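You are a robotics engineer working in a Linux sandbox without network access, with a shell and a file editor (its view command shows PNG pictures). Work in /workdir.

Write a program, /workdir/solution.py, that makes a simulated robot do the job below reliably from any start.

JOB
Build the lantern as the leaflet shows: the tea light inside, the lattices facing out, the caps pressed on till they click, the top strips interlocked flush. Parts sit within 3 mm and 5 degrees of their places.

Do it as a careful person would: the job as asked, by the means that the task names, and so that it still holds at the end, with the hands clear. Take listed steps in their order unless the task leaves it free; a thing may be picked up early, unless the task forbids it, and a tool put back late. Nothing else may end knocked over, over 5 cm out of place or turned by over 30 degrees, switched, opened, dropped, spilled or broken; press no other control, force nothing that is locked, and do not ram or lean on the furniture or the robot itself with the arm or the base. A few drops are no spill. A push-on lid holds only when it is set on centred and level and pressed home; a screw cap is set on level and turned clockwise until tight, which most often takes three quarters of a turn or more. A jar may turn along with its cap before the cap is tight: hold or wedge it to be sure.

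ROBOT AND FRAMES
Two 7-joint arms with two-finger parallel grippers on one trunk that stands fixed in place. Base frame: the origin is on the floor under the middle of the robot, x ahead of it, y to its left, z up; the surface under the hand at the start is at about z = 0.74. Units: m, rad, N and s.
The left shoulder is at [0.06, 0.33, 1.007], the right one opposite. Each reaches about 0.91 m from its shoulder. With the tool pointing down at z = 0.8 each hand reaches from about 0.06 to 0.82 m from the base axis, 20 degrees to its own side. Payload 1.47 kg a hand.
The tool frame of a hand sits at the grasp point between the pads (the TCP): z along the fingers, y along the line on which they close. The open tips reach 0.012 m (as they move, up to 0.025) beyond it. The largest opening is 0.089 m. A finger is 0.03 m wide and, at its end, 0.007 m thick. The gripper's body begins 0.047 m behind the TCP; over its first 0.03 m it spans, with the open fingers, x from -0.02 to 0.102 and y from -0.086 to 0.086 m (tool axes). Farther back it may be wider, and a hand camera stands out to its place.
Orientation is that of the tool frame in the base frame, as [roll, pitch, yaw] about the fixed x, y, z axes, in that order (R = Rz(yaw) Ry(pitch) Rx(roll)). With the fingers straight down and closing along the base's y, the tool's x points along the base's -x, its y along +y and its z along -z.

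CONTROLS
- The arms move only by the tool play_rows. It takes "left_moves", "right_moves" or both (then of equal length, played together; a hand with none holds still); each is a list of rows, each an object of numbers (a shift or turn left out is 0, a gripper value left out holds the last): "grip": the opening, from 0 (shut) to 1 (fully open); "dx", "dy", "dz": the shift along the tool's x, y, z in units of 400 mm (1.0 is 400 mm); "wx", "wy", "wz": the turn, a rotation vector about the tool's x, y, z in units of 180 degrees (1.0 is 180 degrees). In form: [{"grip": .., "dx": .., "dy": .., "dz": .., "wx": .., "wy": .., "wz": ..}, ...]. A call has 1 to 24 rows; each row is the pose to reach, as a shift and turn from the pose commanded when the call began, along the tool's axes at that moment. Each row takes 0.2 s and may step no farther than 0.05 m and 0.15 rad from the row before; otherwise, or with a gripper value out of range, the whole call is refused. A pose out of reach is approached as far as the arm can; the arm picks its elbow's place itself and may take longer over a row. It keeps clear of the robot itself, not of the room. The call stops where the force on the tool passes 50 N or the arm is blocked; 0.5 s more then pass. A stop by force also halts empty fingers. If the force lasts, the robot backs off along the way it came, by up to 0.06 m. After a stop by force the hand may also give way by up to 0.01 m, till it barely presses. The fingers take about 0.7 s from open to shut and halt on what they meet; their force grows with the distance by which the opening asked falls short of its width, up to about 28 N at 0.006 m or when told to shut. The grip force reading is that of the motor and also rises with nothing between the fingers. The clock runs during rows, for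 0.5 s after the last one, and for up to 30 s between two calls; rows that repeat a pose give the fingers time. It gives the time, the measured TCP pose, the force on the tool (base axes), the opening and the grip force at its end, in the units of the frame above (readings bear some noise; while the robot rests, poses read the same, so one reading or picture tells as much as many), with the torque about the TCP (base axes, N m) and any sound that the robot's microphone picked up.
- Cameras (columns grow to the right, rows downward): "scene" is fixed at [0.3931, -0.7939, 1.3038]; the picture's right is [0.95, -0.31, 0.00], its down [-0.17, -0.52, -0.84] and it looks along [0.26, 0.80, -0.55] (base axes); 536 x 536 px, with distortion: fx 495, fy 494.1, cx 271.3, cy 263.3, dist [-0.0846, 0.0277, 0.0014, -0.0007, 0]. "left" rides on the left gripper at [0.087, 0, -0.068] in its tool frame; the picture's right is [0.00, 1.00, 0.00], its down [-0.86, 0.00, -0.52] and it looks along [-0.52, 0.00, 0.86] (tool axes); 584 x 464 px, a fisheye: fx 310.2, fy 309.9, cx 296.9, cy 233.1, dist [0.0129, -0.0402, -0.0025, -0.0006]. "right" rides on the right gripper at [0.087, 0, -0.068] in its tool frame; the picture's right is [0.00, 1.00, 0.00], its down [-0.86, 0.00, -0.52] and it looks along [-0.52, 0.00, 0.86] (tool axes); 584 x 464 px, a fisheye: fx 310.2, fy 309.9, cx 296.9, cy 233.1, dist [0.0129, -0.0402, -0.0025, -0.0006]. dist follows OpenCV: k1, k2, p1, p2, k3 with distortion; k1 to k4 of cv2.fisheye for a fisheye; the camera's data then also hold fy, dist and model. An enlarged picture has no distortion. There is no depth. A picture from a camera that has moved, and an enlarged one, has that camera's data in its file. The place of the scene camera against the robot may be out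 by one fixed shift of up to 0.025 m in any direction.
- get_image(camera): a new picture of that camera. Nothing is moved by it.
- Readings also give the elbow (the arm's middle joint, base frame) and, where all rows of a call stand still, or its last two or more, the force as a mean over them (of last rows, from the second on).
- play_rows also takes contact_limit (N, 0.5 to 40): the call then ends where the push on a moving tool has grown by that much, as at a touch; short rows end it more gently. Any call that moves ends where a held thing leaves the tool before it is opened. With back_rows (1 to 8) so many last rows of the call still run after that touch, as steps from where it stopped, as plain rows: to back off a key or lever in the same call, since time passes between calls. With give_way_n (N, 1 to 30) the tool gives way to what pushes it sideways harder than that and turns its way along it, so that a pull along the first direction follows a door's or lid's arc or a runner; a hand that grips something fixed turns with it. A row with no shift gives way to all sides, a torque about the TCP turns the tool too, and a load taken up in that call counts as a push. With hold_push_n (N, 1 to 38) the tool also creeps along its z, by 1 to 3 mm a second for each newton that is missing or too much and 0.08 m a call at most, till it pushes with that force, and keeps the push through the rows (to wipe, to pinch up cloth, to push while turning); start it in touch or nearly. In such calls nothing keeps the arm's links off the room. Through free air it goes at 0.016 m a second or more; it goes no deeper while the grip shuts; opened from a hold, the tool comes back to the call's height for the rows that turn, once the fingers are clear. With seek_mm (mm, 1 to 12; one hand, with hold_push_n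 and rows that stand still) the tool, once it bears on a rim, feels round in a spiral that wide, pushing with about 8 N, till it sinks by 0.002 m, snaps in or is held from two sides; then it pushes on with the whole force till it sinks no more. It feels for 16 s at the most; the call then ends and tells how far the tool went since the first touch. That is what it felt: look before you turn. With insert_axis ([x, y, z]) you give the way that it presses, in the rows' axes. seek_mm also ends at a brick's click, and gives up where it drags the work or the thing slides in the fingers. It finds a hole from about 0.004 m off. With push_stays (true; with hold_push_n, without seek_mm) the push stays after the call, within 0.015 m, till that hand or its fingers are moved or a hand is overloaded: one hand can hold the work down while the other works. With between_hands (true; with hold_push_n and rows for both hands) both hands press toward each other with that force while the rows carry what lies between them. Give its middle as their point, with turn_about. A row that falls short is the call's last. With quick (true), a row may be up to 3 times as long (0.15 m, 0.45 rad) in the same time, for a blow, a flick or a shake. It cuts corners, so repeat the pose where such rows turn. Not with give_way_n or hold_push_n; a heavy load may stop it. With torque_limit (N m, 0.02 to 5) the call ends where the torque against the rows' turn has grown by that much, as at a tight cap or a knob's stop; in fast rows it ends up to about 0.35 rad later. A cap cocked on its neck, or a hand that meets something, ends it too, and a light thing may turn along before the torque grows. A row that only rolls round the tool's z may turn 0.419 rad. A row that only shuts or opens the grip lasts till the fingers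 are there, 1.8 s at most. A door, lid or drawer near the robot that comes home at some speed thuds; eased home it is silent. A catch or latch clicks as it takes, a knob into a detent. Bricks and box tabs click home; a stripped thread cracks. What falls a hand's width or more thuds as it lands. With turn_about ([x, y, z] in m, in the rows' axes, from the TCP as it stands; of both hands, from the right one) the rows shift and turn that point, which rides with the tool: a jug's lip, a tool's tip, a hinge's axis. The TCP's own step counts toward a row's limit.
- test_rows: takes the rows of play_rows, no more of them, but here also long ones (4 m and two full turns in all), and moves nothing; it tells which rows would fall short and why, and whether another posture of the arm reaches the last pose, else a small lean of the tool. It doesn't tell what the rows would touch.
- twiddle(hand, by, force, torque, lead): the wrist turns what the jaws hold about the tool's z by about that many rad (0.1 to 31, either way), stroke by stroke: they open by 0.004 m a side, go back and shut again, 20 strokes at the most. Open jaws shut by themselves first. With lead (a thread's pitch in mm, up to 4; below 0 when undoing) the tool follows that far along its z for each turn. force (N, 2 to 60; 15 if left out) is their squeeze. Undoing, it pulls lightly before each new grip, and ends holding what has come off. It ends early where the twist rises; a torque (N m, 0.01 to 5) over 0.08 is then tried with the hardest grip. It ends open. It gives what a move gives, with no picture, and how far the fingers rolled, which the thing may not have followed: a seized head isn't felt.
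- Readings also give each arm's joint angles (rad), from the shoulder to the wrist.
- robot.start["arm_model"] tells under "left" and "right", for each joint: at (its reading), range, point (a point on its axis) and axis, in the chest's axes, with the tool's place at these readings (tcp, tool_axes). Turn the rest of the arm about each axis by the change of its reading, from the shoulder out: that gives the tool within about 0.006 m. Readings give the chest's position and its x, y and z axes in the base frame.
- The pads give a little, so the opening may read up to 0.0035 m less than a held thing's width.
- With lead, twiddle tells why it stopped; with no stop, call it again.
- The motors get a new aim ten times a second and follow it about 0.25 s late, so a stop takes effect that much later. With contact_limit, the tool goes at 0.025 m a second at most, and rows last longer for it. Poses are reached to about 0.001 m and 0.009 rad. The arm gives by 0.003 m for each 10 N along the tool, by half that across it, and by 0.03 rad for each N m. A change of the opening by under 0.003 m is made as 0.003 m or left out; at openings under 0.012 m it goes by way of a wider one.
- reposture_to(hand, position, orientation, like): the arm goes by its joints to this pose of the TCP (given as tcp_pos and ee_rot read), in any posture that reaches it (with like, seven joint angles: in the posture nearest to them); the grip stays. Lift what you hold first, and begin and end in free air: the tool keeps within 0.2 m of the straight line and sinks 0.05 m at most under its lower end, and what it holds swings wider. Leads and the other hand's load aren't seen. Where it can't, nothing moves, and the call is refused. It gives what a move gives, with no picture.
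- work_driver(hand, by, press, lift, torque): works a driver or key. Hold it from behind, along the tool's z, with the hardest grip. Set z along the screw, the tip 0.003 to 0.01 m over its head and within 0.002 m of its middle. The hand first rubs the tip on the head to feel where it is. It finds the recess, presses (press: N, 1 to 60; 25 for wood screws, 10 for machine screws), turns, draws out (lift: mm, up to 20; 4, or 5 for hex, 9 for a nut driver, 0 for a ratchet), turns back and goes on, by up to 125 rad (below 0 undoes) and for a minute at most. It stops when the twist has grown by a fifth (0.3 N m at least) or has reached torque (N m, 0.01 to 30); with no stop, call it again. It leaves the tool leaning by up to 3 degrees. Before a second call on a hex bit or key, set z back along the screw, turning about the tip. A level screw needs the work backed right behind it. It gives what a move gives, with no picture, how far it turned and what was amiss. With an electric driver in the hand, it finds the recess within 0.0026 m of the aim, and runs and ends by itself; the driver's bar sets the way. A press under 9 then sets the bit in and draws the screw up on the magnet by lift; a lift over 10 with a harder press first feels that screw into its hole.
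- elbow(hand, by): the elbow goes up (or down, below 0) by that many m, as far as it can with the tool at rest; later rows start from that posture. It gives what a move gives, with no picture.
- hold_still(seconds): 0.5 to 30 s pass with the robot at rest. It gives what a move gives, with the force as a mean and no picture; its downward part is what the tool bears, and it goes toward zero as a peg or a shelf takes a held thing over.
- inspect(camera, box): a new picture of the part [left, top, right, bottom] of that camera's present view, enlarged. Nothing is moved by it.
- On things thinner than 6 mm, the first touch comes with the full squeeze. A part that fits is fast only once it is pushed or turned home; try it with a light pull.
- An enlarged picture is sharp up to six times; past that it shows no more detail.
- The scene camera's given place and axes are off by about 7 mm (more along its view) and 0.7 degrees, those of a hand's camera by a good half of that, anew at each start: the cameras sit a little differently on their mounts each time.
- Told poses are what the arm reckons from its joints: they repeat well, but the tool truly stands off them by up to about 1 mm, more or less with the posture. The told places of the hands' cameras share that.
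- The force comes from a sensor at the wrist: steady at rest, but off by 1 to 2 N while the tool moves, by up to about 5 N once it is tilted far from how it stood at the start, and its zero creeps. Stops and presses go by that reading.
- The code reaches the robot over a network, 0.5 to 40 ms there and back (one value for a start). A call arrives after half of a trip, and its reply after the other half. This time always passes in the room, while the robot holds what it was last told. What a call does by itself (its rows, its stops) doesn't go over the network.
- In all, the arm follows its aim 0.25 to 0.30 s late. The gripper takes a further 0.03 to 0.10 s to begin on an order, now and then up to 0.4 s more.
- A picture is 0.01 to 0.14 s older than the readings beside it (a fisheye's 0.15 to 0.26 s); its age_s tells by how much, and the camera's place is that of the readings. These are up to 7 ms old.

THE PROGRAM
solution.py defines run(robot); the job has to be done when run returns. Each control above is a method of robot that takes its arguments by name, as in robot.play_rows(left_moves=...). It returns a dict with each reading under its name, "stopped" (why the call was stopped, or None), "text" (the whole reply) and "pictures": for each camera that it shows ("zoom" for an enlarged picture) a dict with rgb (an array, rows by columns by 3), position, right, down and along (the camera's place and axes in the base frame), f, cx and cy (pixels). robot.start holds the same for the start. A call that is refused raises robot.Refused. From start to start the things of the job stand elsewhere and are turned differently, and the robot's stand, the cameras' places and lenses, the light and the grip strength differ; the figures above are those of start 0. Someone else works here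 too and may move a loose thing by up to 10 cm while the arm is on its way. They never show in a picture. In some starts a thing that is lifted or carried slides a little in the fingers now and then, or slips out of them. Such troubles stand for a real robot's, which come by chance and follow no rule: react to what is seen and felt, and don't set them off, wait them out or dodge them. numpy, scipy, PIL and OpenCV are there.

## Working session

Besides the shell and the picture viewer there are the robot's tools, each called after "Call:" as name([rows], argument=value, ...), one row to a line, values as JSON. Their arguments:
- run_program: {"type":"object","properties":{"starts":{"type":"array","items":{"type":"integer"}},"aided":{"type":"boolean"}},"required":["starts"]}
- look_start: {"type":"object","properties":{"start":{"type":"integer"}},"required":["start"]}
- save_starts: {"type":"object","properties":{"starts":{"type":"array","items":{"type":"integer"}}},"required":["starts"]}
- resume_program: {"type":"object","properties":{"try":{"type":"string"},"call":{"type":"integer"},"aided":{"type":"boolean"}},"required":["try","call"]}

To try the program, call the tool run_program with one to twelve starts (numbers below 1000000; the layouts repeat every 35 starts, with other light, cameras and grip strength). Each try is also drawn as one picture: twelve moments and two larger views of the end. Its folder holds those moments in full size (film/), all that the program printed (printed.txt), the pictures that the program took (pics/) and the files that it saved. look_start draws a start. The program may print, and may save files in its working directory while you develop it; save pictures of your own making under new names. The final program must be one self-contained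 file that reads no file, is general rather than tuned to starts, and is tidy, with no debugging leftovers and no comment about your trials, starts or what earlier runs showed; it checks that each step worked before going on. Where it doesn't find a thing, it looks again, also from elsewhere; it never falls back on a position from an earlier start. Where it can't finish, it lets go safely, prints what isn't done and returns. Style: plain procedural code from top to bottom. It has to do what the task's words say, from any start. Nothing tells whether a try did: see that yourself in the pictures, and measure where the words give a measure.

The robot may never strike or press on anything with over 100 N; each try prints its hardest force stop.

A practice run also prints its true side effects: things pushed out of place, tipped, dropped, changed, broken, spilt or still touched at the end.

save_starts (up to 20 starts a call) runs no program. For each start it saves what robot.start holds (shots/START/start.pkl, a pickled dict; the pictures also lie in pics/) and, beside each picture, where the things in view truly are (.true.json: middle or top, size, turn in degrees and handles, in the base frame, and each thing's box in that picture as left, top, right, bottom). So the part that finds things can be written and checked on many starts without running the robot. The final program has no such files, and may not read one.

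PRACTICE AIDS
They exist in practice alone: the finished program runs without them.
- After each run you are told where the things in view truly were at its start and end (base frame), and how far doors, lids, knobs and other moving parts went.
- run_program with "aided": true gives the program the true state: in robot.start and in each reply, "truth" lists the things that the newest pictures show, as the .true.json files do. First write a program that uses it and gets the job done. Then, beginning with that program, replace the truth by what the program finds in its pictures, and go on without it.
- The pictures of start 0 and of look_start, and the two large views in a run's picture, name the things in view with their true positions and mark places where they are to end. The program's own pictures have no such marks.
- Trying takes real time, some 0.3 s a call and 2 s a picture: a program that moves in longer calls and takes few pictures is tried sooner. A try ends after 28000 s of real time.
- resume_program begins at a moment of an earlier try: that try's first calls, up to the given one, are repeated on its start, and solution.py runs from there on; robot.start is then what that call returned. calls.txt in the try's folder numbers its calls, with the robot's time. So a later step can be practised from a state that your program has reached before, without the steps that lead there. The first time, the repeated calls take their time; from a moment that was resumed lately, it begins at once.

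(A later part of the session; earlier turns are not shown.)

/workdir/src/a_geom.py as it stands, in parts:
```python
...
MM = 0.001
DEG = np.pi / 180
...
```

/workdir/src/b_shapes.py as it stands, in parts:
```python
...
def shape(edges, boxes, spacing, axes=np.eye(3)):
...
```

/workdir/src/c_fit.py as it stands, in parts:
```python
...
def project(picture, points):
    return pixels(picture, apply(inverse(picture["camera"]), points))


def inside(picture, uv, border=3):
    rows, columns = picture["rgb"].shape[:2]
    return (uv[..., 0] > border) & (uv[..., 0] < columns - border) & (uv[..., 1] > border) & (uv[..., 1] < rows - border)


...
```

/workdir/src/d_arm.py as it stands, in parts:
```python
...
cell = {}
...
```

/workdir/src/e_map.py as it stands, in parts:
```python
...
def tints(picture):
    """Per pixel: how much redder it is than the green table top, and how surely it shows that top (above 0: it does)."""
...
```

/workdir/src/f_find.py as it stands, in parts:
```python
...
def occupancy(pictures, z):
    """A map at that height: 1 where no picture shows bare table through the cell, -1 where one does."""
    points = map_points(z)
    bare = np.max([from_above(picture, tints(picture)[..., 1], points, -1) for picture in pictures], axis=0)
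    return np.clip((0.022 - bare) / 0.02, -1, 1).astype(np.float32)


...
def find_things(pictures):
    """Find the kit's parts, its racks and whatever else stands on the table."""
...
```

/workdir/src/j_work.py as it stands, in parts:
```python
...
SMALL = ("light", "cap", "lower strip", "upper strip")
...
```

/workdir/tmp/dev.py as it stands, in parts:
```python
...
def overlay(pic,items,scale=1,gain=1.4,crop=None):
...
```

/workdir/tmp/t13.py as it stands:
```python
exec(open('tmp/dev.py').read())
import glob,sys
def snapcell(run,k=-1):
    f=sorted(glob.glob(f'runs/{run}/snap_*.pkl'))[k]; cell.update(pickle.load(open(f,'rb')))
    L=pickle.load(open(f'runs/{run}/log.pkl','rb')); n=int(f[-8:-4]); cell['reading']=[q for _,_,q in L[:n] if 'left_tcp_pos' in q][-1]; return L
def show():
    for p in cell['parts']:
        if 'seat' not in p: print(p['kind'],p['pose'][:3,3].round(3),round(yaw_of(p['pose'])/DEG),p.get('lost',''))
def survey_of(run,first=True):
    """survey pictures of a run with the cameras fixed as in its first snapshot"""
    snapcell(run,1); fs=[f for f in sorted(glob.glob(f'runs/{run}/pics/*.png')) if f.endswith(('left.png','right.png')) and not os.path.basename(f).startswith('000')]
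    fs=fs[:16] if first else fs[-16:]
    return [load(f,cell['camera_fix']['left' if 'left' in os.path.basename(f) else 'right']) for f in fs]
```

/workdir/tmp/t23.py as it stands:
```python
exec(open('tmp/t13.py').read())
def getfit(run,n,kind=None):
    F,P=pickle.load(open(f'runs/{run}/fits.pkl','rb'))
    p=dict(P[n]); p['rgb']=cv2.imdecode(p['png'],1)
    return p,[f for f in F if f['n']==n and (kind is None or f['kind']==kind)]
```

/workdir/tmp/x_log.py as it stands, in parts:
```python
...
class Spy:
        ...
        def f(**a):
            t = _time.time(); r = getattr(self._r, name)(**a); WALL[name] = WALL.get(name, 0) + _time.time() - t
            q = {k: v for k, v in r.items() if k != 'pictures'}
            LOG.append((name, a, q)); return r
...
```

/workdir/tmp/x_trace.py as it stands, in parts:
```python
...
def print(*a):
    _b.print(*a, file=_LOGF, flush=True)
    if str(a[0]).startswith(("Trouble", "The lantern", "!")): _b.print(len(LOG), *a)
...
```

View /workdir/tmp/m.png

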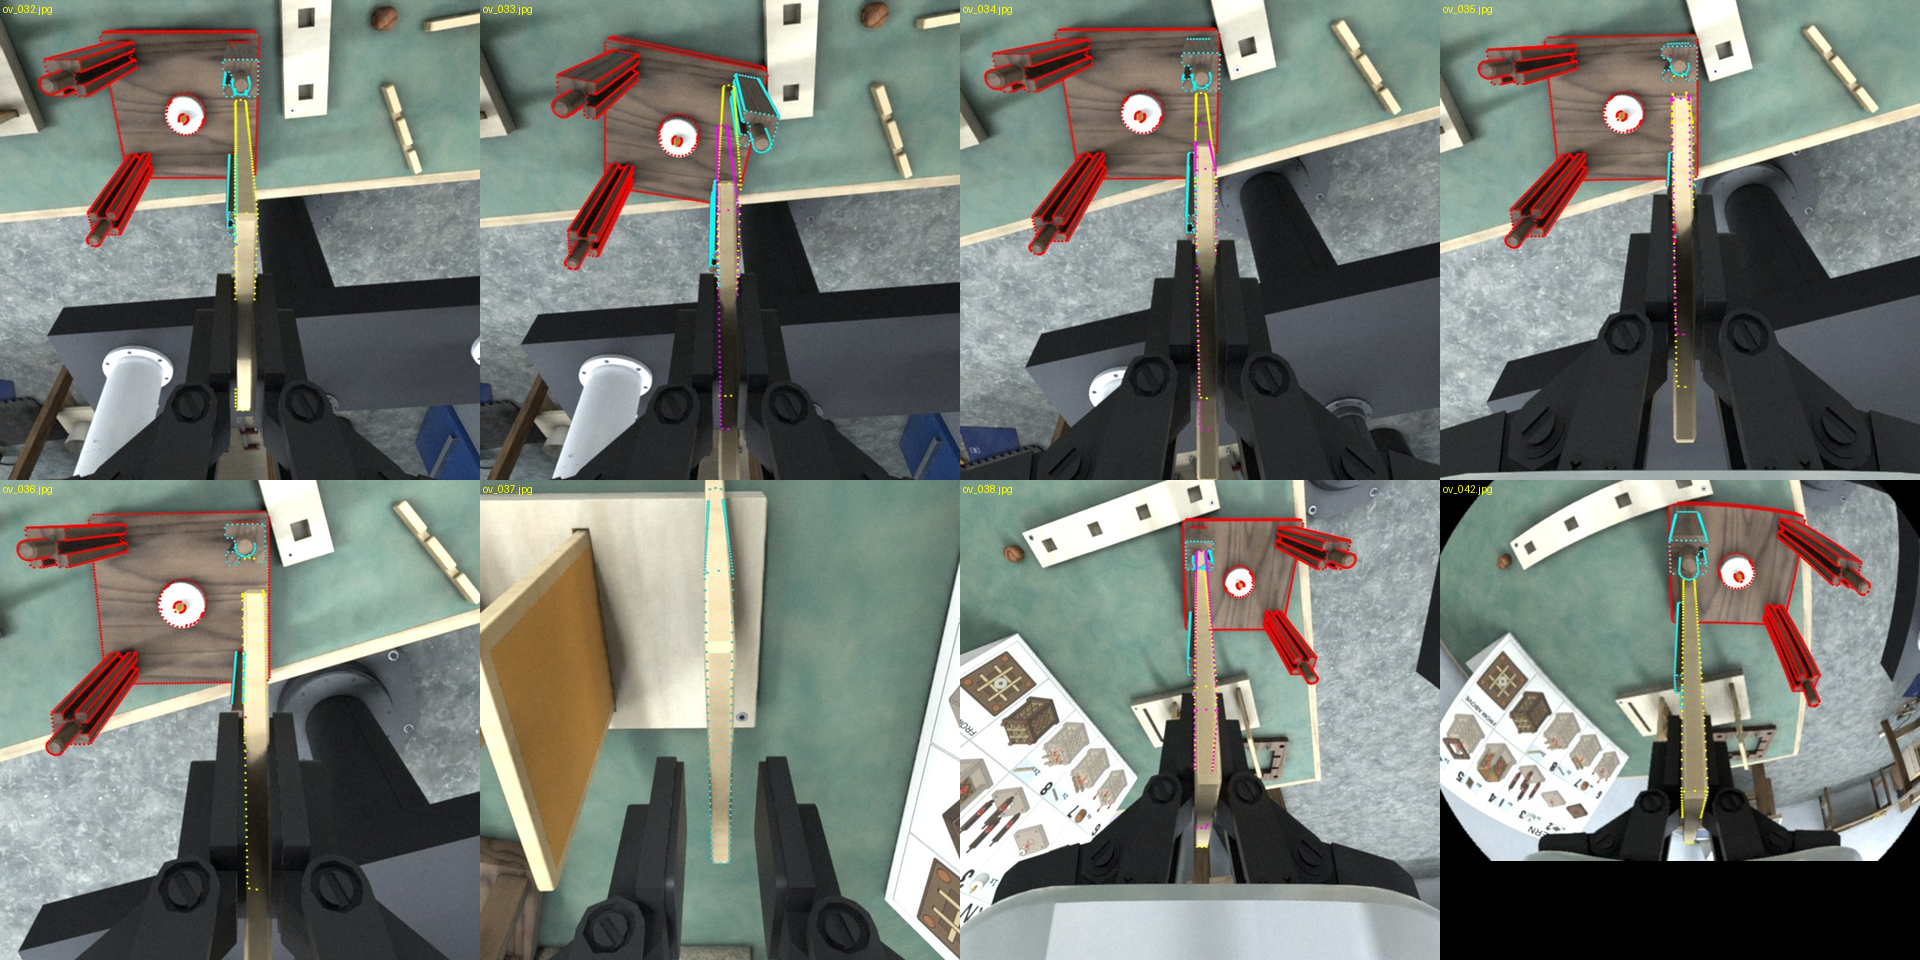

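```bash
cd /workdir && cat > tmp/t24.py <<'EOF'
exec(open('tmp/t23.py').read())
ims=[]
for n in (30,31,32,45):
    p,fs=getfit('023_start123',n,'panel'); f=fs[-1]
    im=overlay(p,[('panel',f['T'],f['screens'])],scale=1.6,gain=1.2,crop=30)
    raw=cv2.resize(np.clip(p['rgb']*1.3,0,255).astype(np.uint8),None,fx=1.6,fy=1.6)
    ims.append(cv2.resize(im,None,fx=900/im.shape[0],fy=900/im.shape[0]))
a=np.hstack(ims)
pics=survey_of('023_start128'); occ=occupancy(pics,cell['table']+7*MM)
print([(q['kind'],q['pose'][:2,3].round(3).tolist()) for q in cell['parts'] if q['kind'] in SMALL])
o=((occ[100:330,380:610]+1)*127).astype(np.uint8); o=cv2.resize(np.dstack([o]*3),(900,900),interpolation=cv2.INTER_NEAREST)
Image.fromarray(np.hstack([a,o])).save('tmp/m.png')
import builtins
_m=match_footprint
def match_footprint(o,f):
    r=_m(o,f); print(f,round(float(r[0]),2),r[1][:2,3].round(3)); return r
find_things(pics)
EOF
python3 tmp/t24.py
```

```text
[('light', [0.482, 0.218]), ('lower strip', [0.598, -0.22]), ('upper strip', [0.662, -0.042]), ('upper strip', [0.734, -0.066]), ('cap', [0.52, 0.032]), ('cap', [0.874, -0.046]), ('cap', [0.63, 0.172]), ('cap', [0.572, 0.214])]
(96, 211, 0) 0.75 [0.99 0.26]
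(113, 62, 0) 0.79 [0.67 0.43]
(74, 74, 0) 0.87 [0.76 0.21]
(70, 70, 42) 0.8 [0.73 0.6 ]
(122, 23, 0) 0.93 [0.67 0.08]
(19, None, 0) 0.89 [0.48 0.22]
(56, 4, 0) 0.94 [ 0.6  -0.22]
(56, 4, 0) 0.79 [ 0.66 -0.04]
(56, 4, 0) 0.74 [ 0.74 -0.06]
(56, 4, 0) 0.47 [ 0.74 -0.06]
(10, None, 0) 0.97 [0.52 0.03]
(10, None, 0) 0.97 [ 0.87 -0.05]
(10, None, 0) 0.96 [0.63 0.17]
(10, None, 0) 0.94 [0.57 0.21]
```

View /workdir/tmp/m.png

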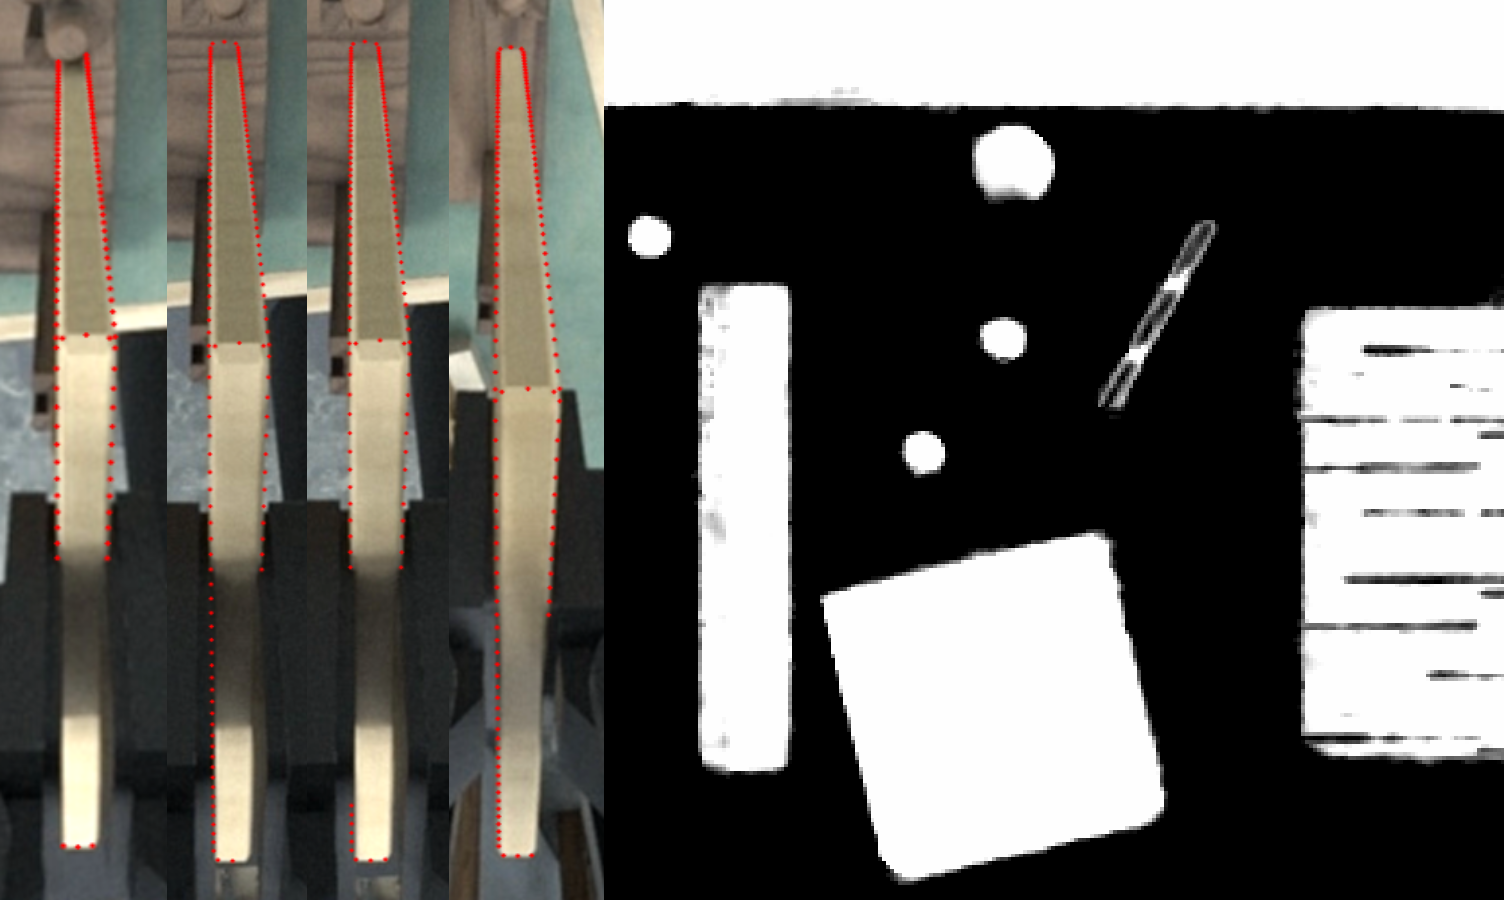

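```bash
cd /workdir && cat > tmp/t24.py <<'EOF'
exec(open('tmp/t23.py').read())
pics=survey_of('023_start128')
P=np.array([[0.561+0.04*np.cos(151*DEG),0.292+0.04*np.sin(151*DEG),0.747],[0.561,0.292,0.747]])
for k,p in enumerate(pics):
    uv=project(p,P)
    if inside(p,uv).all():
        c=uv.round().astype(int); t=tints(p)
        g=t[...,1]>0.02
        print(k,p['rgb'][c[:,1],c[:,0]].tolist(),t[c[:,1],c[:,0]].round(2).tolist(),'table',np.median(p['rgb'][g],axis=0),np.percentile(p['rgb'][g][:,1],[90,99]))
EOF
python3 tmp/t24.py
```

```text
1 [[75, 72, 48], [56, 52, 37]] [[0.23999999463558197, -0.05000000074505806], [0.27000001072883606, -0.07999999821186066]] table [ 92. 116.  99.] [135. 155.]
2 [[90, 85, 55], [99, 94, 64]] [[0.25, -0.05999999865889549], [0.25, -0.05999999865889549]] table [ 84. 107.  91.] [120. 140.]
4 [[95, 91, 60], [78, 72, 44]] [[0.25999999046325684, -0.07000000029802322], [0.27000001072883606, -0.07999999821186066]] table [ 82. 104.  88.] [119. 138.]
6 [[100, 93, 63], [79, 74, 44]] [[0.25999999046325684, -0.07000000029802322], [0.25999999046325684, -0.07000000029802322]] table [ 90. 114.  97.] [128. 143.]
7 [[105, 99, 66], [114, 107, 75]] [[0.23999999463558197, -0.05000000074505806], [0.23999999463558197, -0.05000000074505806]] table [ 99. 124. 106.] [141. 157.]
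8 [[242, 219, 167], [255, 237, 183]] [[0.20999999344348907, -0.019999999552965164], [0.1899999976158142, 0.0]] table [140. 160. 135.] [181. 194.]
9 [[157, 135, 95], [127, 104, 72]] [[0.27000001072883606, -0.07999999821186066], [0.28999999165534973, -0.10000000149011612]] table [126. 144. 122.] [168. 178.]
10 [[200, 174, 129], [106, 93, 72]] [[0.23999999463558197, -0.05000000074505806], [0.23000000417232513, -0.03999999910593033]] table [130. 148. 125.] [172. 188.]
11 [[255, 242, 189], [255, 243, 191]] [[0.17000000178813934, 0.019999999552965164], [0.17000000178813934, 0.019999999552965164]] table [132. 150. 127.] [172. 238.]
12 [[255, 255, 203], [255, 255, 205]] [[0.12999999523162842, 0.029999999329447746], [0.12999999523162842, 0.029999999329447746]] table [133. 152. 128.] [174. 203.]
13 [[128, 111, 78], [133, 113, 81]] [[0.25, -0.05999999865889549], [0.25999999046325684, -0.07000000029802322]] table [119. 135. 115.] [154. 172.]
14 [[190, 170, 124], [159, 141, 101]] [[0.23000000417232513, -0.03999999910593033], [0.23000000417232513, -0.03999999910593033]] table [127. 146. 123.] [161. 169.]
15 [[255, 243, 189], [255, 236, 183]] [[0.1599999964237213, 0.029999999329447746], [0.1899999976158142, -0.0]] table [134. 153. 130.] [170. 179.]
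```

```bash
cd /workdir && ls src tmp | head -100 && wc -l src/*.py && cat tmp/build.sh && cat src/a_geom.py src/b_shapes.py
```

```text
src:
a_geom.py
b_shapes.py
c_fit.py
d_arm.py
e_map.py
f_find.py
g_move.py
h_look.py
i_plan.py
j_work.py
z_run.py

tmp:
a.txt
b.txt
base.py
build.sh
cal008.pkl
calls.py
dev.py
e.py
e1.py
ed.py
faces.pkl
m.png
m0.png
m2.png
m3.png
metro.py
mont.py
stats.py
strips.pkl
t1.py
t10.py
t11.py
t12.py
t13.py
t14.py
t15.py
t16.py
t2.py
t20.py
t21.py
t22.py
t23.py
t24.py
t25.py
t26.py
t3.py
t4.py
t5.py
t6.py
t7.py
t8.py
t9.py
tools.py
worlds.pkl
x_log.py
x_main.py
x_resume.py
x_small.py
x_survey.py
x_trace.py
   73 src/a_geom.py
  140 src/b_shapes.py
  167 src/c_fit.py
   94 src/d_arm.py
   71 src/e_map.py
  105 src/f_find.py
  164 src/g_move.py
  257 src/h_look.py
  129 src/i_plan.py
  413 src/j_work.py
   39 src/z_run.py
 1652 total
#!/bin/bash
# usage: build.sh [extra files appended]
cd /workdir; cat src/*.py "$@" > solution.py; python3 -c "import ast;ast.parse(open('solution.py').read())"
import itertools

import cv2
import numpy as np
from scipy import ndimage
from scipy.optimize import least_squares
from scipy.spatial.transform import Rotation

MM = 0.001
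DEG = np.pi / 180
UP = np.array([0.0, 0.0, 1.0])


# ---------------------------------------------------------------- poses (4 x 4 matrices)

def pose(position=(0, 0, 0), rotation=None):
    T = np.eye(4)
    T[:3, 3] = position
    if rotation is not None:
        T[:3, :3] = rotation
    return T


def turn(vector):
    return Rotation.from_rotvec(vector).as_matrix()


def level(x, y, z, yaw=0.0):
    return pose((x, y, z), turn(UP * yaw))


def inverse(T):
    return pose(-T[:3, :3].T @ T[:3, 3], T[:3, :3].T)


def apply(T, points):
    return np.asarray(points) @ T[:3, :3].T + T[:3, 3]


def shifted(T, shift):
    moved = np.array(T)
    moved[..., :3, 3] += shift
    return moved


def from_vector(v):
    return pose(v[:3], turn(v[3:]))


def to_vector(T):
    return np.r_[T[:3, 3], Rotation.from_matrix(T[:3, :3]).as_rotvec()]


def near(A, B, shift, angle):
    """Whether two poses differ by less than that shift and turn."""
    change = to_vector(inverse(A) @ B)
    return np.linalg.norm(change[:3]) < shift and np.linalg.norm(change[3:]) < angle


def yaw_of(T):
    return np.arctan2(T[1, 0] - T[0, 1], T[0, 0] + T[1, 1])


def wrap(angle, period=2 * np.pi):
    return (angle + period / 2) % period - period / 2


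def unit(v):
    return v / (np.linalg.norm(v, axis=-1, keepdims=True) + 1e-12)


def dot(a, b):
    return (a * b).sum(-1)


# ---------------------------------------------------------------- the kit's parts
# A shape has sample points on its edges (to match with pictures) and boxes (its solid).
# Its origin is the middle of the face that it rests on, with z up. Drawings are in mm.

def outline(half_x, half_y, corner=0.0, at=(0, 0)):
    """A rectangle, anticlockwise, with its corners cut."""
    x, y, c = half_x, half_y, corner
    points = [(x, y), (-x, y), (-x, -y), (x, -y)]
    if c:
        points = [(x, y - c), (x - c, y), (c - x, y), (-x, y - c), (-x, c - y), (c - x, -y), (x - c, -y), (x, c - y)]
    return np.array(points, float) + at


def circle(radius, at=(0, 0)):
    a = np.arange(32) * np.pi / 16
    return radius * np.c_[np.cos(a), np.sin(a)] + at


def loft(rings, rounding=0.0, hole=False, rims=(True, True), sides=True):
    """Convex edges (start, end, two face normals, rounding) of a solid or hole through (outline, z) rings."""
    P = np.array([np.c_[ring, np.full(len(ring), z)] for ring, z in rings])
    if hole:
        P = P[:, ::-1]
    Q = np.roll(P, -1, axis=1)
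    walls = unit(np.cross(Q[:-1] - P[:-1] + Q[1:] - P[1:], P[1:] - P[:-1]))
    lid = np.broadcast_to(UP, P[:1].shape)
    faces = np.concatenate([-lid, walls, lid])
    edges = []
    for k in range(len(P)):
        if (k > 0 or rims[0]) and (k < len(P) - 1 or rims[1]):
            edges += zip(P[k], Q[k], faces[k + 1], faces[k])
        if sides and k < len(P) - 1:
            edges += zip(P[k], P[k + 1], np.roll(walls[k], 1, axis=0), walls[k])
    return [(a, b, m, n, rounding) for a, b, m, n in edges if np.cross(m, n) @ (b - a) > 1e-6]


def prism(ring, low, high, rounding=0.0, **how):
    return loft([(ring, low), (ring, high)], rounding, **how)


def lathe(profile, **how):
    return loft([(circle(radius), z) for radius, z in profile], **how)


def box(x0, x1, y0, y1, z0, z1):
    """A box as its pose and half sizes."""
    low, high = np.array([x0, y0, z0]) * MM, np.array([x1, y1, z1]) * MM
    return pose((low + high) / 2), np.abs(high - low) / 2


def round_boxes(radius, low, high):
    """Boxes that fill an upright cylinder from inside."""
    T, half = box(-0.92 * radius, 0.92 * radius, -0.38 * radius, 0.38 * radius, low, high)
    return [(level(0, 0, 0, k * np.pi / 4) @ T, half) for k in range(4)]


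def placed(T, boxes, grow=0.0):
    return [(T @ B, half + grow) for B, half in boxes]


def shape(edges, boxes, spacing, axes=np.eye(3)):
    rows = []
    for a, b, m, n, rounding in edges:
        length = np.linalg.norm(b - a)
        count = max(1, int(length / spacing))
        for f in (np.arange(count) + 0.5) / count:
            rows.append((axes @ (a + f * (b - a)) * MM, axes @ (b - a) / length, axes @ m, axes @ n,
                         rounding * MM, length / count / spacing))
    names = ("points", "tangents", "normals_a", "normals_b", "rounding", "weights")
    return dict(zip(names, map(np.array, zip(*rows))), boxes=boxes)


CORNERS = [(55, 55), (-55, 55), (-55, -55), (55, -55)]


def base_shape():
    edges = prism(outline(74, 74, 3), 0, 22, 1.0)
    edges += prism(circle(20), 16, 22, hole=True, rims=(False, True), sides=False)
    for at in CORNERS:
        edges += prism(outline(7.4, 7.4, at=at), 6, 22, 0.7, hole=True, rims=(False, True))
    return shape(edges, [box(-74, 74, -74, 74, 0, 22)], 2.5)


def light_shape():
    edges = lathe([(19, 0), (19, 17.5), (17.5, 19)])
    edges += lathe([(3, 19), (4.5, 26), (3.5, 33), (0.5, 40)], rims=(False, False))
    return shape(edges, round_boxes(19, 0, 19) + round_boxes(4, 19, 38), 2.0)


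def post_shape():
    """It rests on its shoulder; the grooves face +x and +y."""
    g, d = 3.7, 6
    section = np.array([(11, -11), (11, -g), (d, -g), (d, g), (11, g), (11, 11), (g, 11), (g, d), (-g, d),
                        (-g, 11), (-11, 11), (-11, -11)], float)
    edges = prism(section, 0, 125, 0.6) + prism(outline(7, 7), -13, 0, 0.8, rims=(True, False))
    edges += lathe([(5, 125), (5, 148), (3, 150)], rims=(False, True))
    boxes = [box(-11, d, -11, d, 0, 125), box(d, 11, -11, -g, 0, 125), box(-11, -g, d, 11, 0, 125),
             box(g, 11, g, 11, 0, 125), box(-7, 7, -7, 7, -13, 0)]
    return shape(edges, boxes + round_boxes(5, 125, 150), 2.5)


def panel_shape():
    """Its lattice faces -y."""
    return shape(prism(outline(48.5, 3, 0.9), 0, 124, 0.8), [box(-48.5, 48.5, -3, 3, 0, 124)], 2.5)


def frame_shape():
    side = [(42, -42)]
    for y in (-21, 21):
        side += [(42, y - 4.4), (56.5, y - 4.4), (56.5, y + 4.4), (42, y + 4.4)]
    inner = np.concatenate([np.array(side, float) @ turn(UP * k * np.pi / 2)[:2, :2].T for k in range(4)])
    edges = prism(outline(70, 70, 3), 0, 14, 0.8) + prism(inner, 6, 14, 0.8, hole=True, rims=(False, True))
    edges += prism(outline(42, 42), 0, 6, 0.8, hole=True, rims=(True, False))
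    for at in CORNERS:
        edges += prism(circle(5.7, at), 0, 14, hole=True, rims=(False, True), sides=False)
    boxes = []
    for k in range(4):
        boxes += placed(level(0, 0, 0, k * np.pi / 2), [box(42, 70, -70, 70, 0, 14)])
    return shape(edges, boxes, 2.5)


def cap_shape():
    edges = lathe([(10, 0), (10, 11.5), (9.6, 13.6), (8.6, 15.5), (7, 17), (5, 18.2), (2.6, 18.9), (0.3, 19.2)], rims=(True, False))
    return shape(edges, round_boxes(10, 0, 14) + round_boxes(6, 14, 18), 1.5)


def strip_shape(notches_up):
    side = [(56, -8), (56, 8)]
    for x in (21, -21):
        side += [(x + 4.3, 8), (x + 4.3, 0), (x - 4.3, 0), (x - 4.3, 8)]
    side = np.array(side + [(-56, 8), (-56, -8)], float) * (1 if notches_up else -1) + (0, 8)
    kept = (0, 8) if notches_up else (8, 16)
    boxes = [box(-56, 56, -4, 4, *kept)] + [box(a, b, -4, 4, 0, 16) for a, b in ((-56, -25.3), (-16.7, 16.7), (25.3, 56))]
    return shape(prism(side, -4, 4, 1.0), boxes, 2.0, turn((np.pi / 2, 0, 0)))


SHAPES = {"base": base_shape(), "light": light_shape(), "post": post_shape(), "panel": panel_shape(),
          "frame": frame_shape(), "cap": cap_shape(), "lower strip": strip_shape(True), "upper strip": strip_shape(False)}
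```

```bash
cd /workdir && cat src/c_fit.py src/d_arm.py
```

```text
# ---------------------------------------------------------------- fitting a shape to a picture

def told_camera(picture):
    axes = np.c_[picture["right"], picture["down"], picture["along"]]
    return pose(picture["position"], Rotation.from_matrix(axes).as_matrix())


def pixels(picture, local):
    """Where points, given in the camera's axes, show in the picture."""
    x, y, z = local[..., 0], local[..., 1], local[..., 2]
    if picture.get("model") == "fisheye":
        radius = np.hypot(x, y) + 1e-9
        angle = np.minimum(np.arctan2(radius, z), 1.2)
        scale = angle * (1 + sum(k * angle ** (2 * i + 2) for i, k in enumerate(picture["dist"]))) / radius
    else:
        scale = 1 / np.maximum(z, 1e-3)
    return np.stack([picture["cx"] + picture["f"] * x * scale,
                     picture["cy"] + picture.get("fy", picture["f"]) * y * scale], axis=-1)


def project(picture, points):
    return pixels(picture, apply(inverse(picture["camera"]), points))


def inside(picture, uv, border=3):
    rows, columns = picture["rgb"].shape[:2]
    return (uv[..., 0] > border) & (uv[..., 0] < columns - border) & (uv[..., 1] > border) & (uv[..., 1] < rows - border)


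def hidden(eye, points, boxes):
    """Which of the points lie behind one of the boxes, seen from the eye."""
    result = np.zeros(len(points), bool)
    for T, half in boxes:
        origin = (eye - T[:3, 3]) @ T[:3, :3]
        rays = (points - eye) @ T[:3, :3] + 1e-12
        a, b = (-half - origin) / rays, (half - origin) / rays
        enter, leave = np.minimum(a, b).max(axis=1), np.maximum(a, b).min(axis=1)
        result |= (enter < leave) & (enter < 1) & (leave > 0)
    return result


def visible_edges(picture, form, T, screens):
    """The shape's edge points that show in the picture: places (own axes), pixel normals and weights."""
    eye = apply(inverse(T), picture["camera"][:3, 3])
    a, b, tangents, rounding = form["normals_a"], form["normals_b"], form["tangents"], form["rounding"][:, None]
    sight = unit(eye - form["points"])
    facing_a, facing_b, bend = (a * sight).sum(1), (b * sight).sum(1), (a * b).sum(1)
    contour = (facing_a > 0) != (facing_b > 0)
    crease = (facing_a > 0) & (facing_b > 0) & (bend < 0.6)
    across = np.cross(tangents, sight)
    outward = unit(across) * np.sign((across * (a + b)).sum(1))[:, None]
    points = form["points"] + rounding * (np.where(contour[:, None], outward, unit(a + b)) - (a + b) / (1 + bend[:, None]))
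    keep = np.flatnonzero((contour | crease) & (np.linalg.norm(across, axis=1) > 0.15))
    keep = keep[inside(picture, project(picture, apply(T, points[keep])))]
    keep = keep[~hidden(eye, points[keep], placed(np.eye(4), form["boxes"], -0.75 * MM) + placed(inverse(T), screens))]
    along = project(picture, apply(T, points[keep] + tangents[keep] * MM)) - project(picture, apply(T, points[keep]))
    weights = form["weights"] * np.linalg.norm(across, axis=1) * np.where(contour, 1.0, 0.6)
    return points[keep], unit(along[:, ::-1] * (1, -1)), weights[keep]


def edge_strength(gradient, brightness):
    contrast = gradient / (brightness + 25)
    return contrast ** 2 / (contrast ** 2 + 0.035 ** 2)


def edge_maps(picture):
    """How strong an edge runs through each pixel, for eight directions, blurred widely and narrowly."""
    if "edge_maps" not in picture:
        image = cv2.GaussianBlur(picture["rgb"].astype(np.float32), (0, 0), 1.1)
        gx, gy = cv2.Sobel(image, -1, 1, 0, scale=1 / 8), cv2.Sobel(image, -1, 0, 1, scale=1 / 8)
        xx, xy, yy = (gx * gx).mean(2), (gx * gy).mean(2), (gy * gy).mean(2)
        strength = edge_strength(np.sqrt(xx + yy) / 1.5, image.mean(2))
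        maps = []
        for angle in np.arange(8) * np.pi / 8:
            c, s = float(np.cos(angle)), float(np.sin(angle))
            maps.append(strength * ((c * c * xx + 2 * c * s * xy + s * s * yy) / (xx + yy + 1e-6)) ** 4)
        picture["edge_maps"] = [np.array([cv2.GaussianBlur(m, (0, 0), blur) for m in maps]) for blur in (3.5, 1.2)]
    return picture["edge_maps"]


def edge_slopes(picture, points, normals, pivot):
    """By how many pixels each edge point moves along its normal for a unit shift or turn in the axes of pivot."""
    local = apply(inverse(pivot), points)
    uv = project(picture, points)
    return np.array([dot(project(picture, apply(pivot @ from_vector(d), local)) - uv, normals) for d in np.eye(6) * 1e-5]).T / 1e-5


def telling(slopes, weights, spread):
    """Weights (their sum is 1) that give the few edges which alone fix some direction their due."""
    scaled = slopes * spread * np.sqrt(weights)[:, None] / 8
    leverage = dot(scaled @ np.linalg.inv(scaled.T @ scaled + np.eye(6)), scaled)
    return (weights / weights.sum() + leverage / leverage.sum()) / 2


def search_pose(picture, form, T, pivot, spread, screens):
    """The best match among many poses round T; spread is their deviation in the axes of pivot."""
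    points, normals, weights = visible_edges(picture, form, T, screens)
    if len(points) < 8:
        return T
    weights = telling(edge_slopes(picture, apply(T, points), normals, pivot), weights, spread)
    some, counts = np.unique(np.searchsorted(np.cumsum(weights), (np.arange(260) + 0.5) / 260), return_counts=True)
    points = apply(inverse(pivot) @ T, points[some])
    directions = np.round(np.arctan2(normals[some, 1], normals[some, 0]) * 8 / np.pi).astype(int) % 8
    to_camera = inverse(picture["camera"]) @ pivot

    def best(draws, maps, count):
        moves = draws * spread
        moved = points @ Rotation.from_rotvec(moves[:, 3:]).as_matrix().transpose(0, 2, 1) + moves[:, None, :3]
        uv = pixels(picture, apply(to_camera, moved))
        at = np.clip(np.round(uv).astype(int), 0, np.array(maps.shape[:0:-1]) - 1)
        scores = (maps[directions, at[..., 1], at[..., 0]] * inside(picture, uv)) @ counts
        return draws[np.argsort(-scores * (1 - 0.005 * dot(draws, draws)))[:count]]

    random = np.random.default_rng(0)
    wide, narrow = edge_maps(picture)
    draws = best(random.normal(size=(5000, 6)) * random.uniform(0.3, 1.3, (5000, 1)), wide, 60)
    for scale, maps, count in ((0.3, wide, 40), (0.15, narrow, 25), (0.06, narrow, 10), (0.03, narrow, 1)):
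        draws = best(np.r_[draws, np.repeat(draws, 30, axis=0) + scale * random.normal(size=(30 * len(draws), 6))], maps, count)
    return pivot @ from_vector(draws[0] * spread) @ inverse(pivot) @ T


def edge_peaks(picture, uv, normals):
    """The edges that cross each point's normal: their offsets in pixels and their strengths."""
    steps = np.arange(-8, 8.1, 0.5)
    image = cv2.GaussianBlur(picture["rgb"].astype(np.float32), (0, 0), 0.7)
    profile = 0
    for side in (-2, -1, 0, 1, 2):
        at = (uv + side * normals[:, ::-1] * (1, -1))[:, None] + steps[:, None] * normals[:, None]
        profile += cv2.remap(image, at.astype(np.float32), None, cv2.INTER_CUBIC, borderMode=cv2.BORDER_REPLICATE) / 5
    slope = np.sqrt(((profile[:, 3:] - profile[:, :-3]) ** 2).mean(2)) / 1.5
    before, here, after = slope[:, :-2], slope[:, 1:-1], slope[:, 2:]
    peak = (here > before) & (here >= after)
    offsets = steps[2:-3] + 0.25 + peak * 0.25 * (after - before) / (2 * here - before - after + 1e-9)
    strengths = edge_strength(here, profile[:, 2:-3].mean(2)) * peak
    return offsets, strengths * np.sqrt(here / (here.max(axis=1, keepdims=True) + 1e-9))


def edges_found(picture, points, normals):
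    """For each edge point, how surely the picture shows an edge there (0 to 1)."""
    offsets, strengths = edge_peaks(picture, project(picture, points), normals)
    return np.minimum((strengths * (abs(offsets) < 1.6)).max(axis=1) / 0.4, 1)


def fit_shape(picture, form, guess, spread, screens=(), pivot=None, search=True):
    """Move a shape onto its edges in the picture. Returns its pose and the share of its edges that were found.
    spread: how far off the guess may be, in mm and degrees, in its own axes or those of pivot."""
    pivot = guess if pivot is None else pivot
    spread = np.array(spread) * ([MM] * 3 + [DEG] * 3)
    T = search_pose(picture, form, guess, pivot, spread, screens) if search else guess
    for widths in ((2.5, 2.0, 1.6, 1.3), (1.6, 1.3, 1.0, 1.0), (1.0, 0.9, 0.8, 0.8)):
        points, normals, weights = visible_edges(picture, form, T, screens)
        if len(points) < 8:
            return T, 0.0
        slopes = edge_slopes(picture, apply(T, points), normals, pivot)
        offsets, strengths = edge_peaks(picture, project(picture, apply(T, points)), normals)
        so_far, step = to_vector(inverse(pivot) @ T @ inverse(guess) @ pivot), np.zeros(6)
        for width in widths:
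            pull = strengths * np.exp(-0.5 * ((offsets - (slopes @ step)[:, None]) / width) ** 2)
            total = pull.sum(1)
            trust = weights * total / (total + 0.15) / (2.0 * width) ** 2
            aims = (pull * offsets).sum(1) / (total + 1e-9)
            step = np.linalg.solve(slopes.T @ (slopes * trust[:, None]) + np.diag(spread ** -2),
                                   slopes.T @ (trust * aims) - so_far / spread ** 2)
        T = pivot @ from_vector(step) @ inverse(pivot) @ T
    return T, edges_found(picture, apply(T, points), normals) @ telling(slopes, weights, spread)


# ---------------------------------------------------------------- the arms

HANDS = ("left", "right")
DOWN = np.diag([-1.0, 1.0, -1.0])
FULL_OPENING = 0.0888
UPPER_ARM, FOREARM, FOREARM_BEND, WRIST_OFFSET, WRIST_TO_TCP = 0.2977, 0.351, 0.2225, 0.0763, 0.2467

# What is known of the robot and the table; filled in by begin() and kept up to date as the work goes on.
cell = {}


class Trouble(Exception):
    """A step did not work out."""


def call(name, **arguments):
    reply = getattr(cell["robot"], name)(**arguments)
    if "left_tcp_pos" in reply:
        cell["reading"] = reply
    cell["snaps"] += str(reply.get("heard")).count("snap")
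    return reply


def tool(hand):
    reading = cell["reading"]
    return pose(reading[hand + "_tcp_pos"], Rotation.from_euler("xyz", reading[hand + "_ee_rot"]).as_matrix())


def opening(hand):
    return cell["reading"][hand + "_width"]


def aim(position, yaw, lean=(0.0, 0.0)):
    """A tool pose: fingers down, turned by yaw, then leant so that they point along lean (rad) as well."""
    return pose(position, turn((lean[1], -lean[0], 0)) @ turn(UP * yaw) @ DOWN)


def yaw_and_lean(hand, T):
    """The reverse of aim(). The yaw is counted so that the wrist's stop is never crossed between two poses."""
    fingers = T[:3, 2]
    lean = unit(fingers[:2]) * np.arccos(np.clip(-fingers[2], -1, 1))
    yaw = yaw_of(turn((-lean[1], lean[0], 0)) @ T[:3, :3] @ DOWN)
    out = T[:3, 3] - WRIST_TO_TCP * fingers - cell["shoulder"][hand]
    bearing = np.arctan2(out[1], out[0])
    return bearing + (yaw - bearing) % (2 * np.pi), lean


def wrist_places(hand, poses):
    """For tool poses: the middle of the wrist, and the way from there to the tool's axis."""
    fingers = poses[..., :3, 2]
    out = poses[..., :3, 3] - WRIST_TO_TCP * fingers - cell["shoulder"][hand]
    across = unit(out - dot(out, fingers)[..., None] * fingers)
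    return cell["shoulder"][hand] + out - WRIST_OFFSET * across, across


def ease(hand, poses):
    """How far the arm is from its limits at these tool poses: below 0 is too near them, 1 or more is comfortable."""
    wrist, across = wrist_places(hand, poses)
    out = wrist - cell["shoulder"][hand]
    stretch = np.linalg.norm(out, axis=-1)
    at_wrist = np.arccos(np.clip((FOREARM ** 2 + stretch ** 2 - UPPER_ARM ** 2) / (2 * FOREARM * stretch), -1, 1))
    slope = np.arctan2(dot(out, across), dot(out, poses[..., :3, 2])) - at_wrist
    roll_room = np.arccos(np.clip(-dot(poses[..., :3, 0], across), -1, 1))
    return np.min([(0.642 - stretch) / 0.06, (stretch - 0.2) / 0.06, (slope - FOREARM_BEND - 0.15) / 0.4,
                   (roll_room - 0.75) / 0.5, (wrist[..., 0] - 0.17) / 0.06], axis=0)


def between(hand, start, end, step=0.04, swing=0.12):
    """Poses from start (left out) to end, in steps of at most that length and turn."""
    (yaw0, lean0), (yaw1, lean1) = yaw_and_lean(hand, start), yaw_and_lean(hand, end)
    shift = end[:3, 3] - start[:3, 3]
    count = max(1, int(np.ceil(max(np.linalg.norm(shift) / step, (abs(yaw1 - yaw0) + np.linalg.norm(lean1 - lean0)) / swing))))
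    return [aim(start[:3, 3] + f * shift, yaw0 + f * (yaw1 - yaw0), lean0 + f * (lean1 - lean0))
            for f in np.arange(1, count + 1) / count]


def play(hand, poses, width=None, **options):
    """Send the tool through the poses and keep track of its commanded pose. Returns why it was stopped, or None."""
    for first in range(0, len(poses), 24):
        chunk, start = poses[first:first + 24], cell["command"][hand]
        steps = [to_vector(inverse(start) @ T) / ([0.4] * 3 + [np.pi] * 3) for T in chunk]
        rows = [dict(zip(("dx", "dy", "dz", "wx", "wy", "wz"), step.tolist())) for step in steps]
        if width is not None:
            rows[0]["grip"] = float(np.clip(width / FULL_OPENING, 0, 1))
        stopped = call("play_rows", **{hand + "_moves": rows}, **options)["stopped"]
        cell["command"][hand] = chunk[-1]
        if stopped:
            way = unit(chunk[-1][:3, 3] - start[:3, 3])
            on_line = shifted(start, way * dot(tool(hand)[:3, 3] - start[:3, 3], way))
            cell["command"][hand] = on_line if "line" in stopped else tool(hand)
            return stopped
    return None
```

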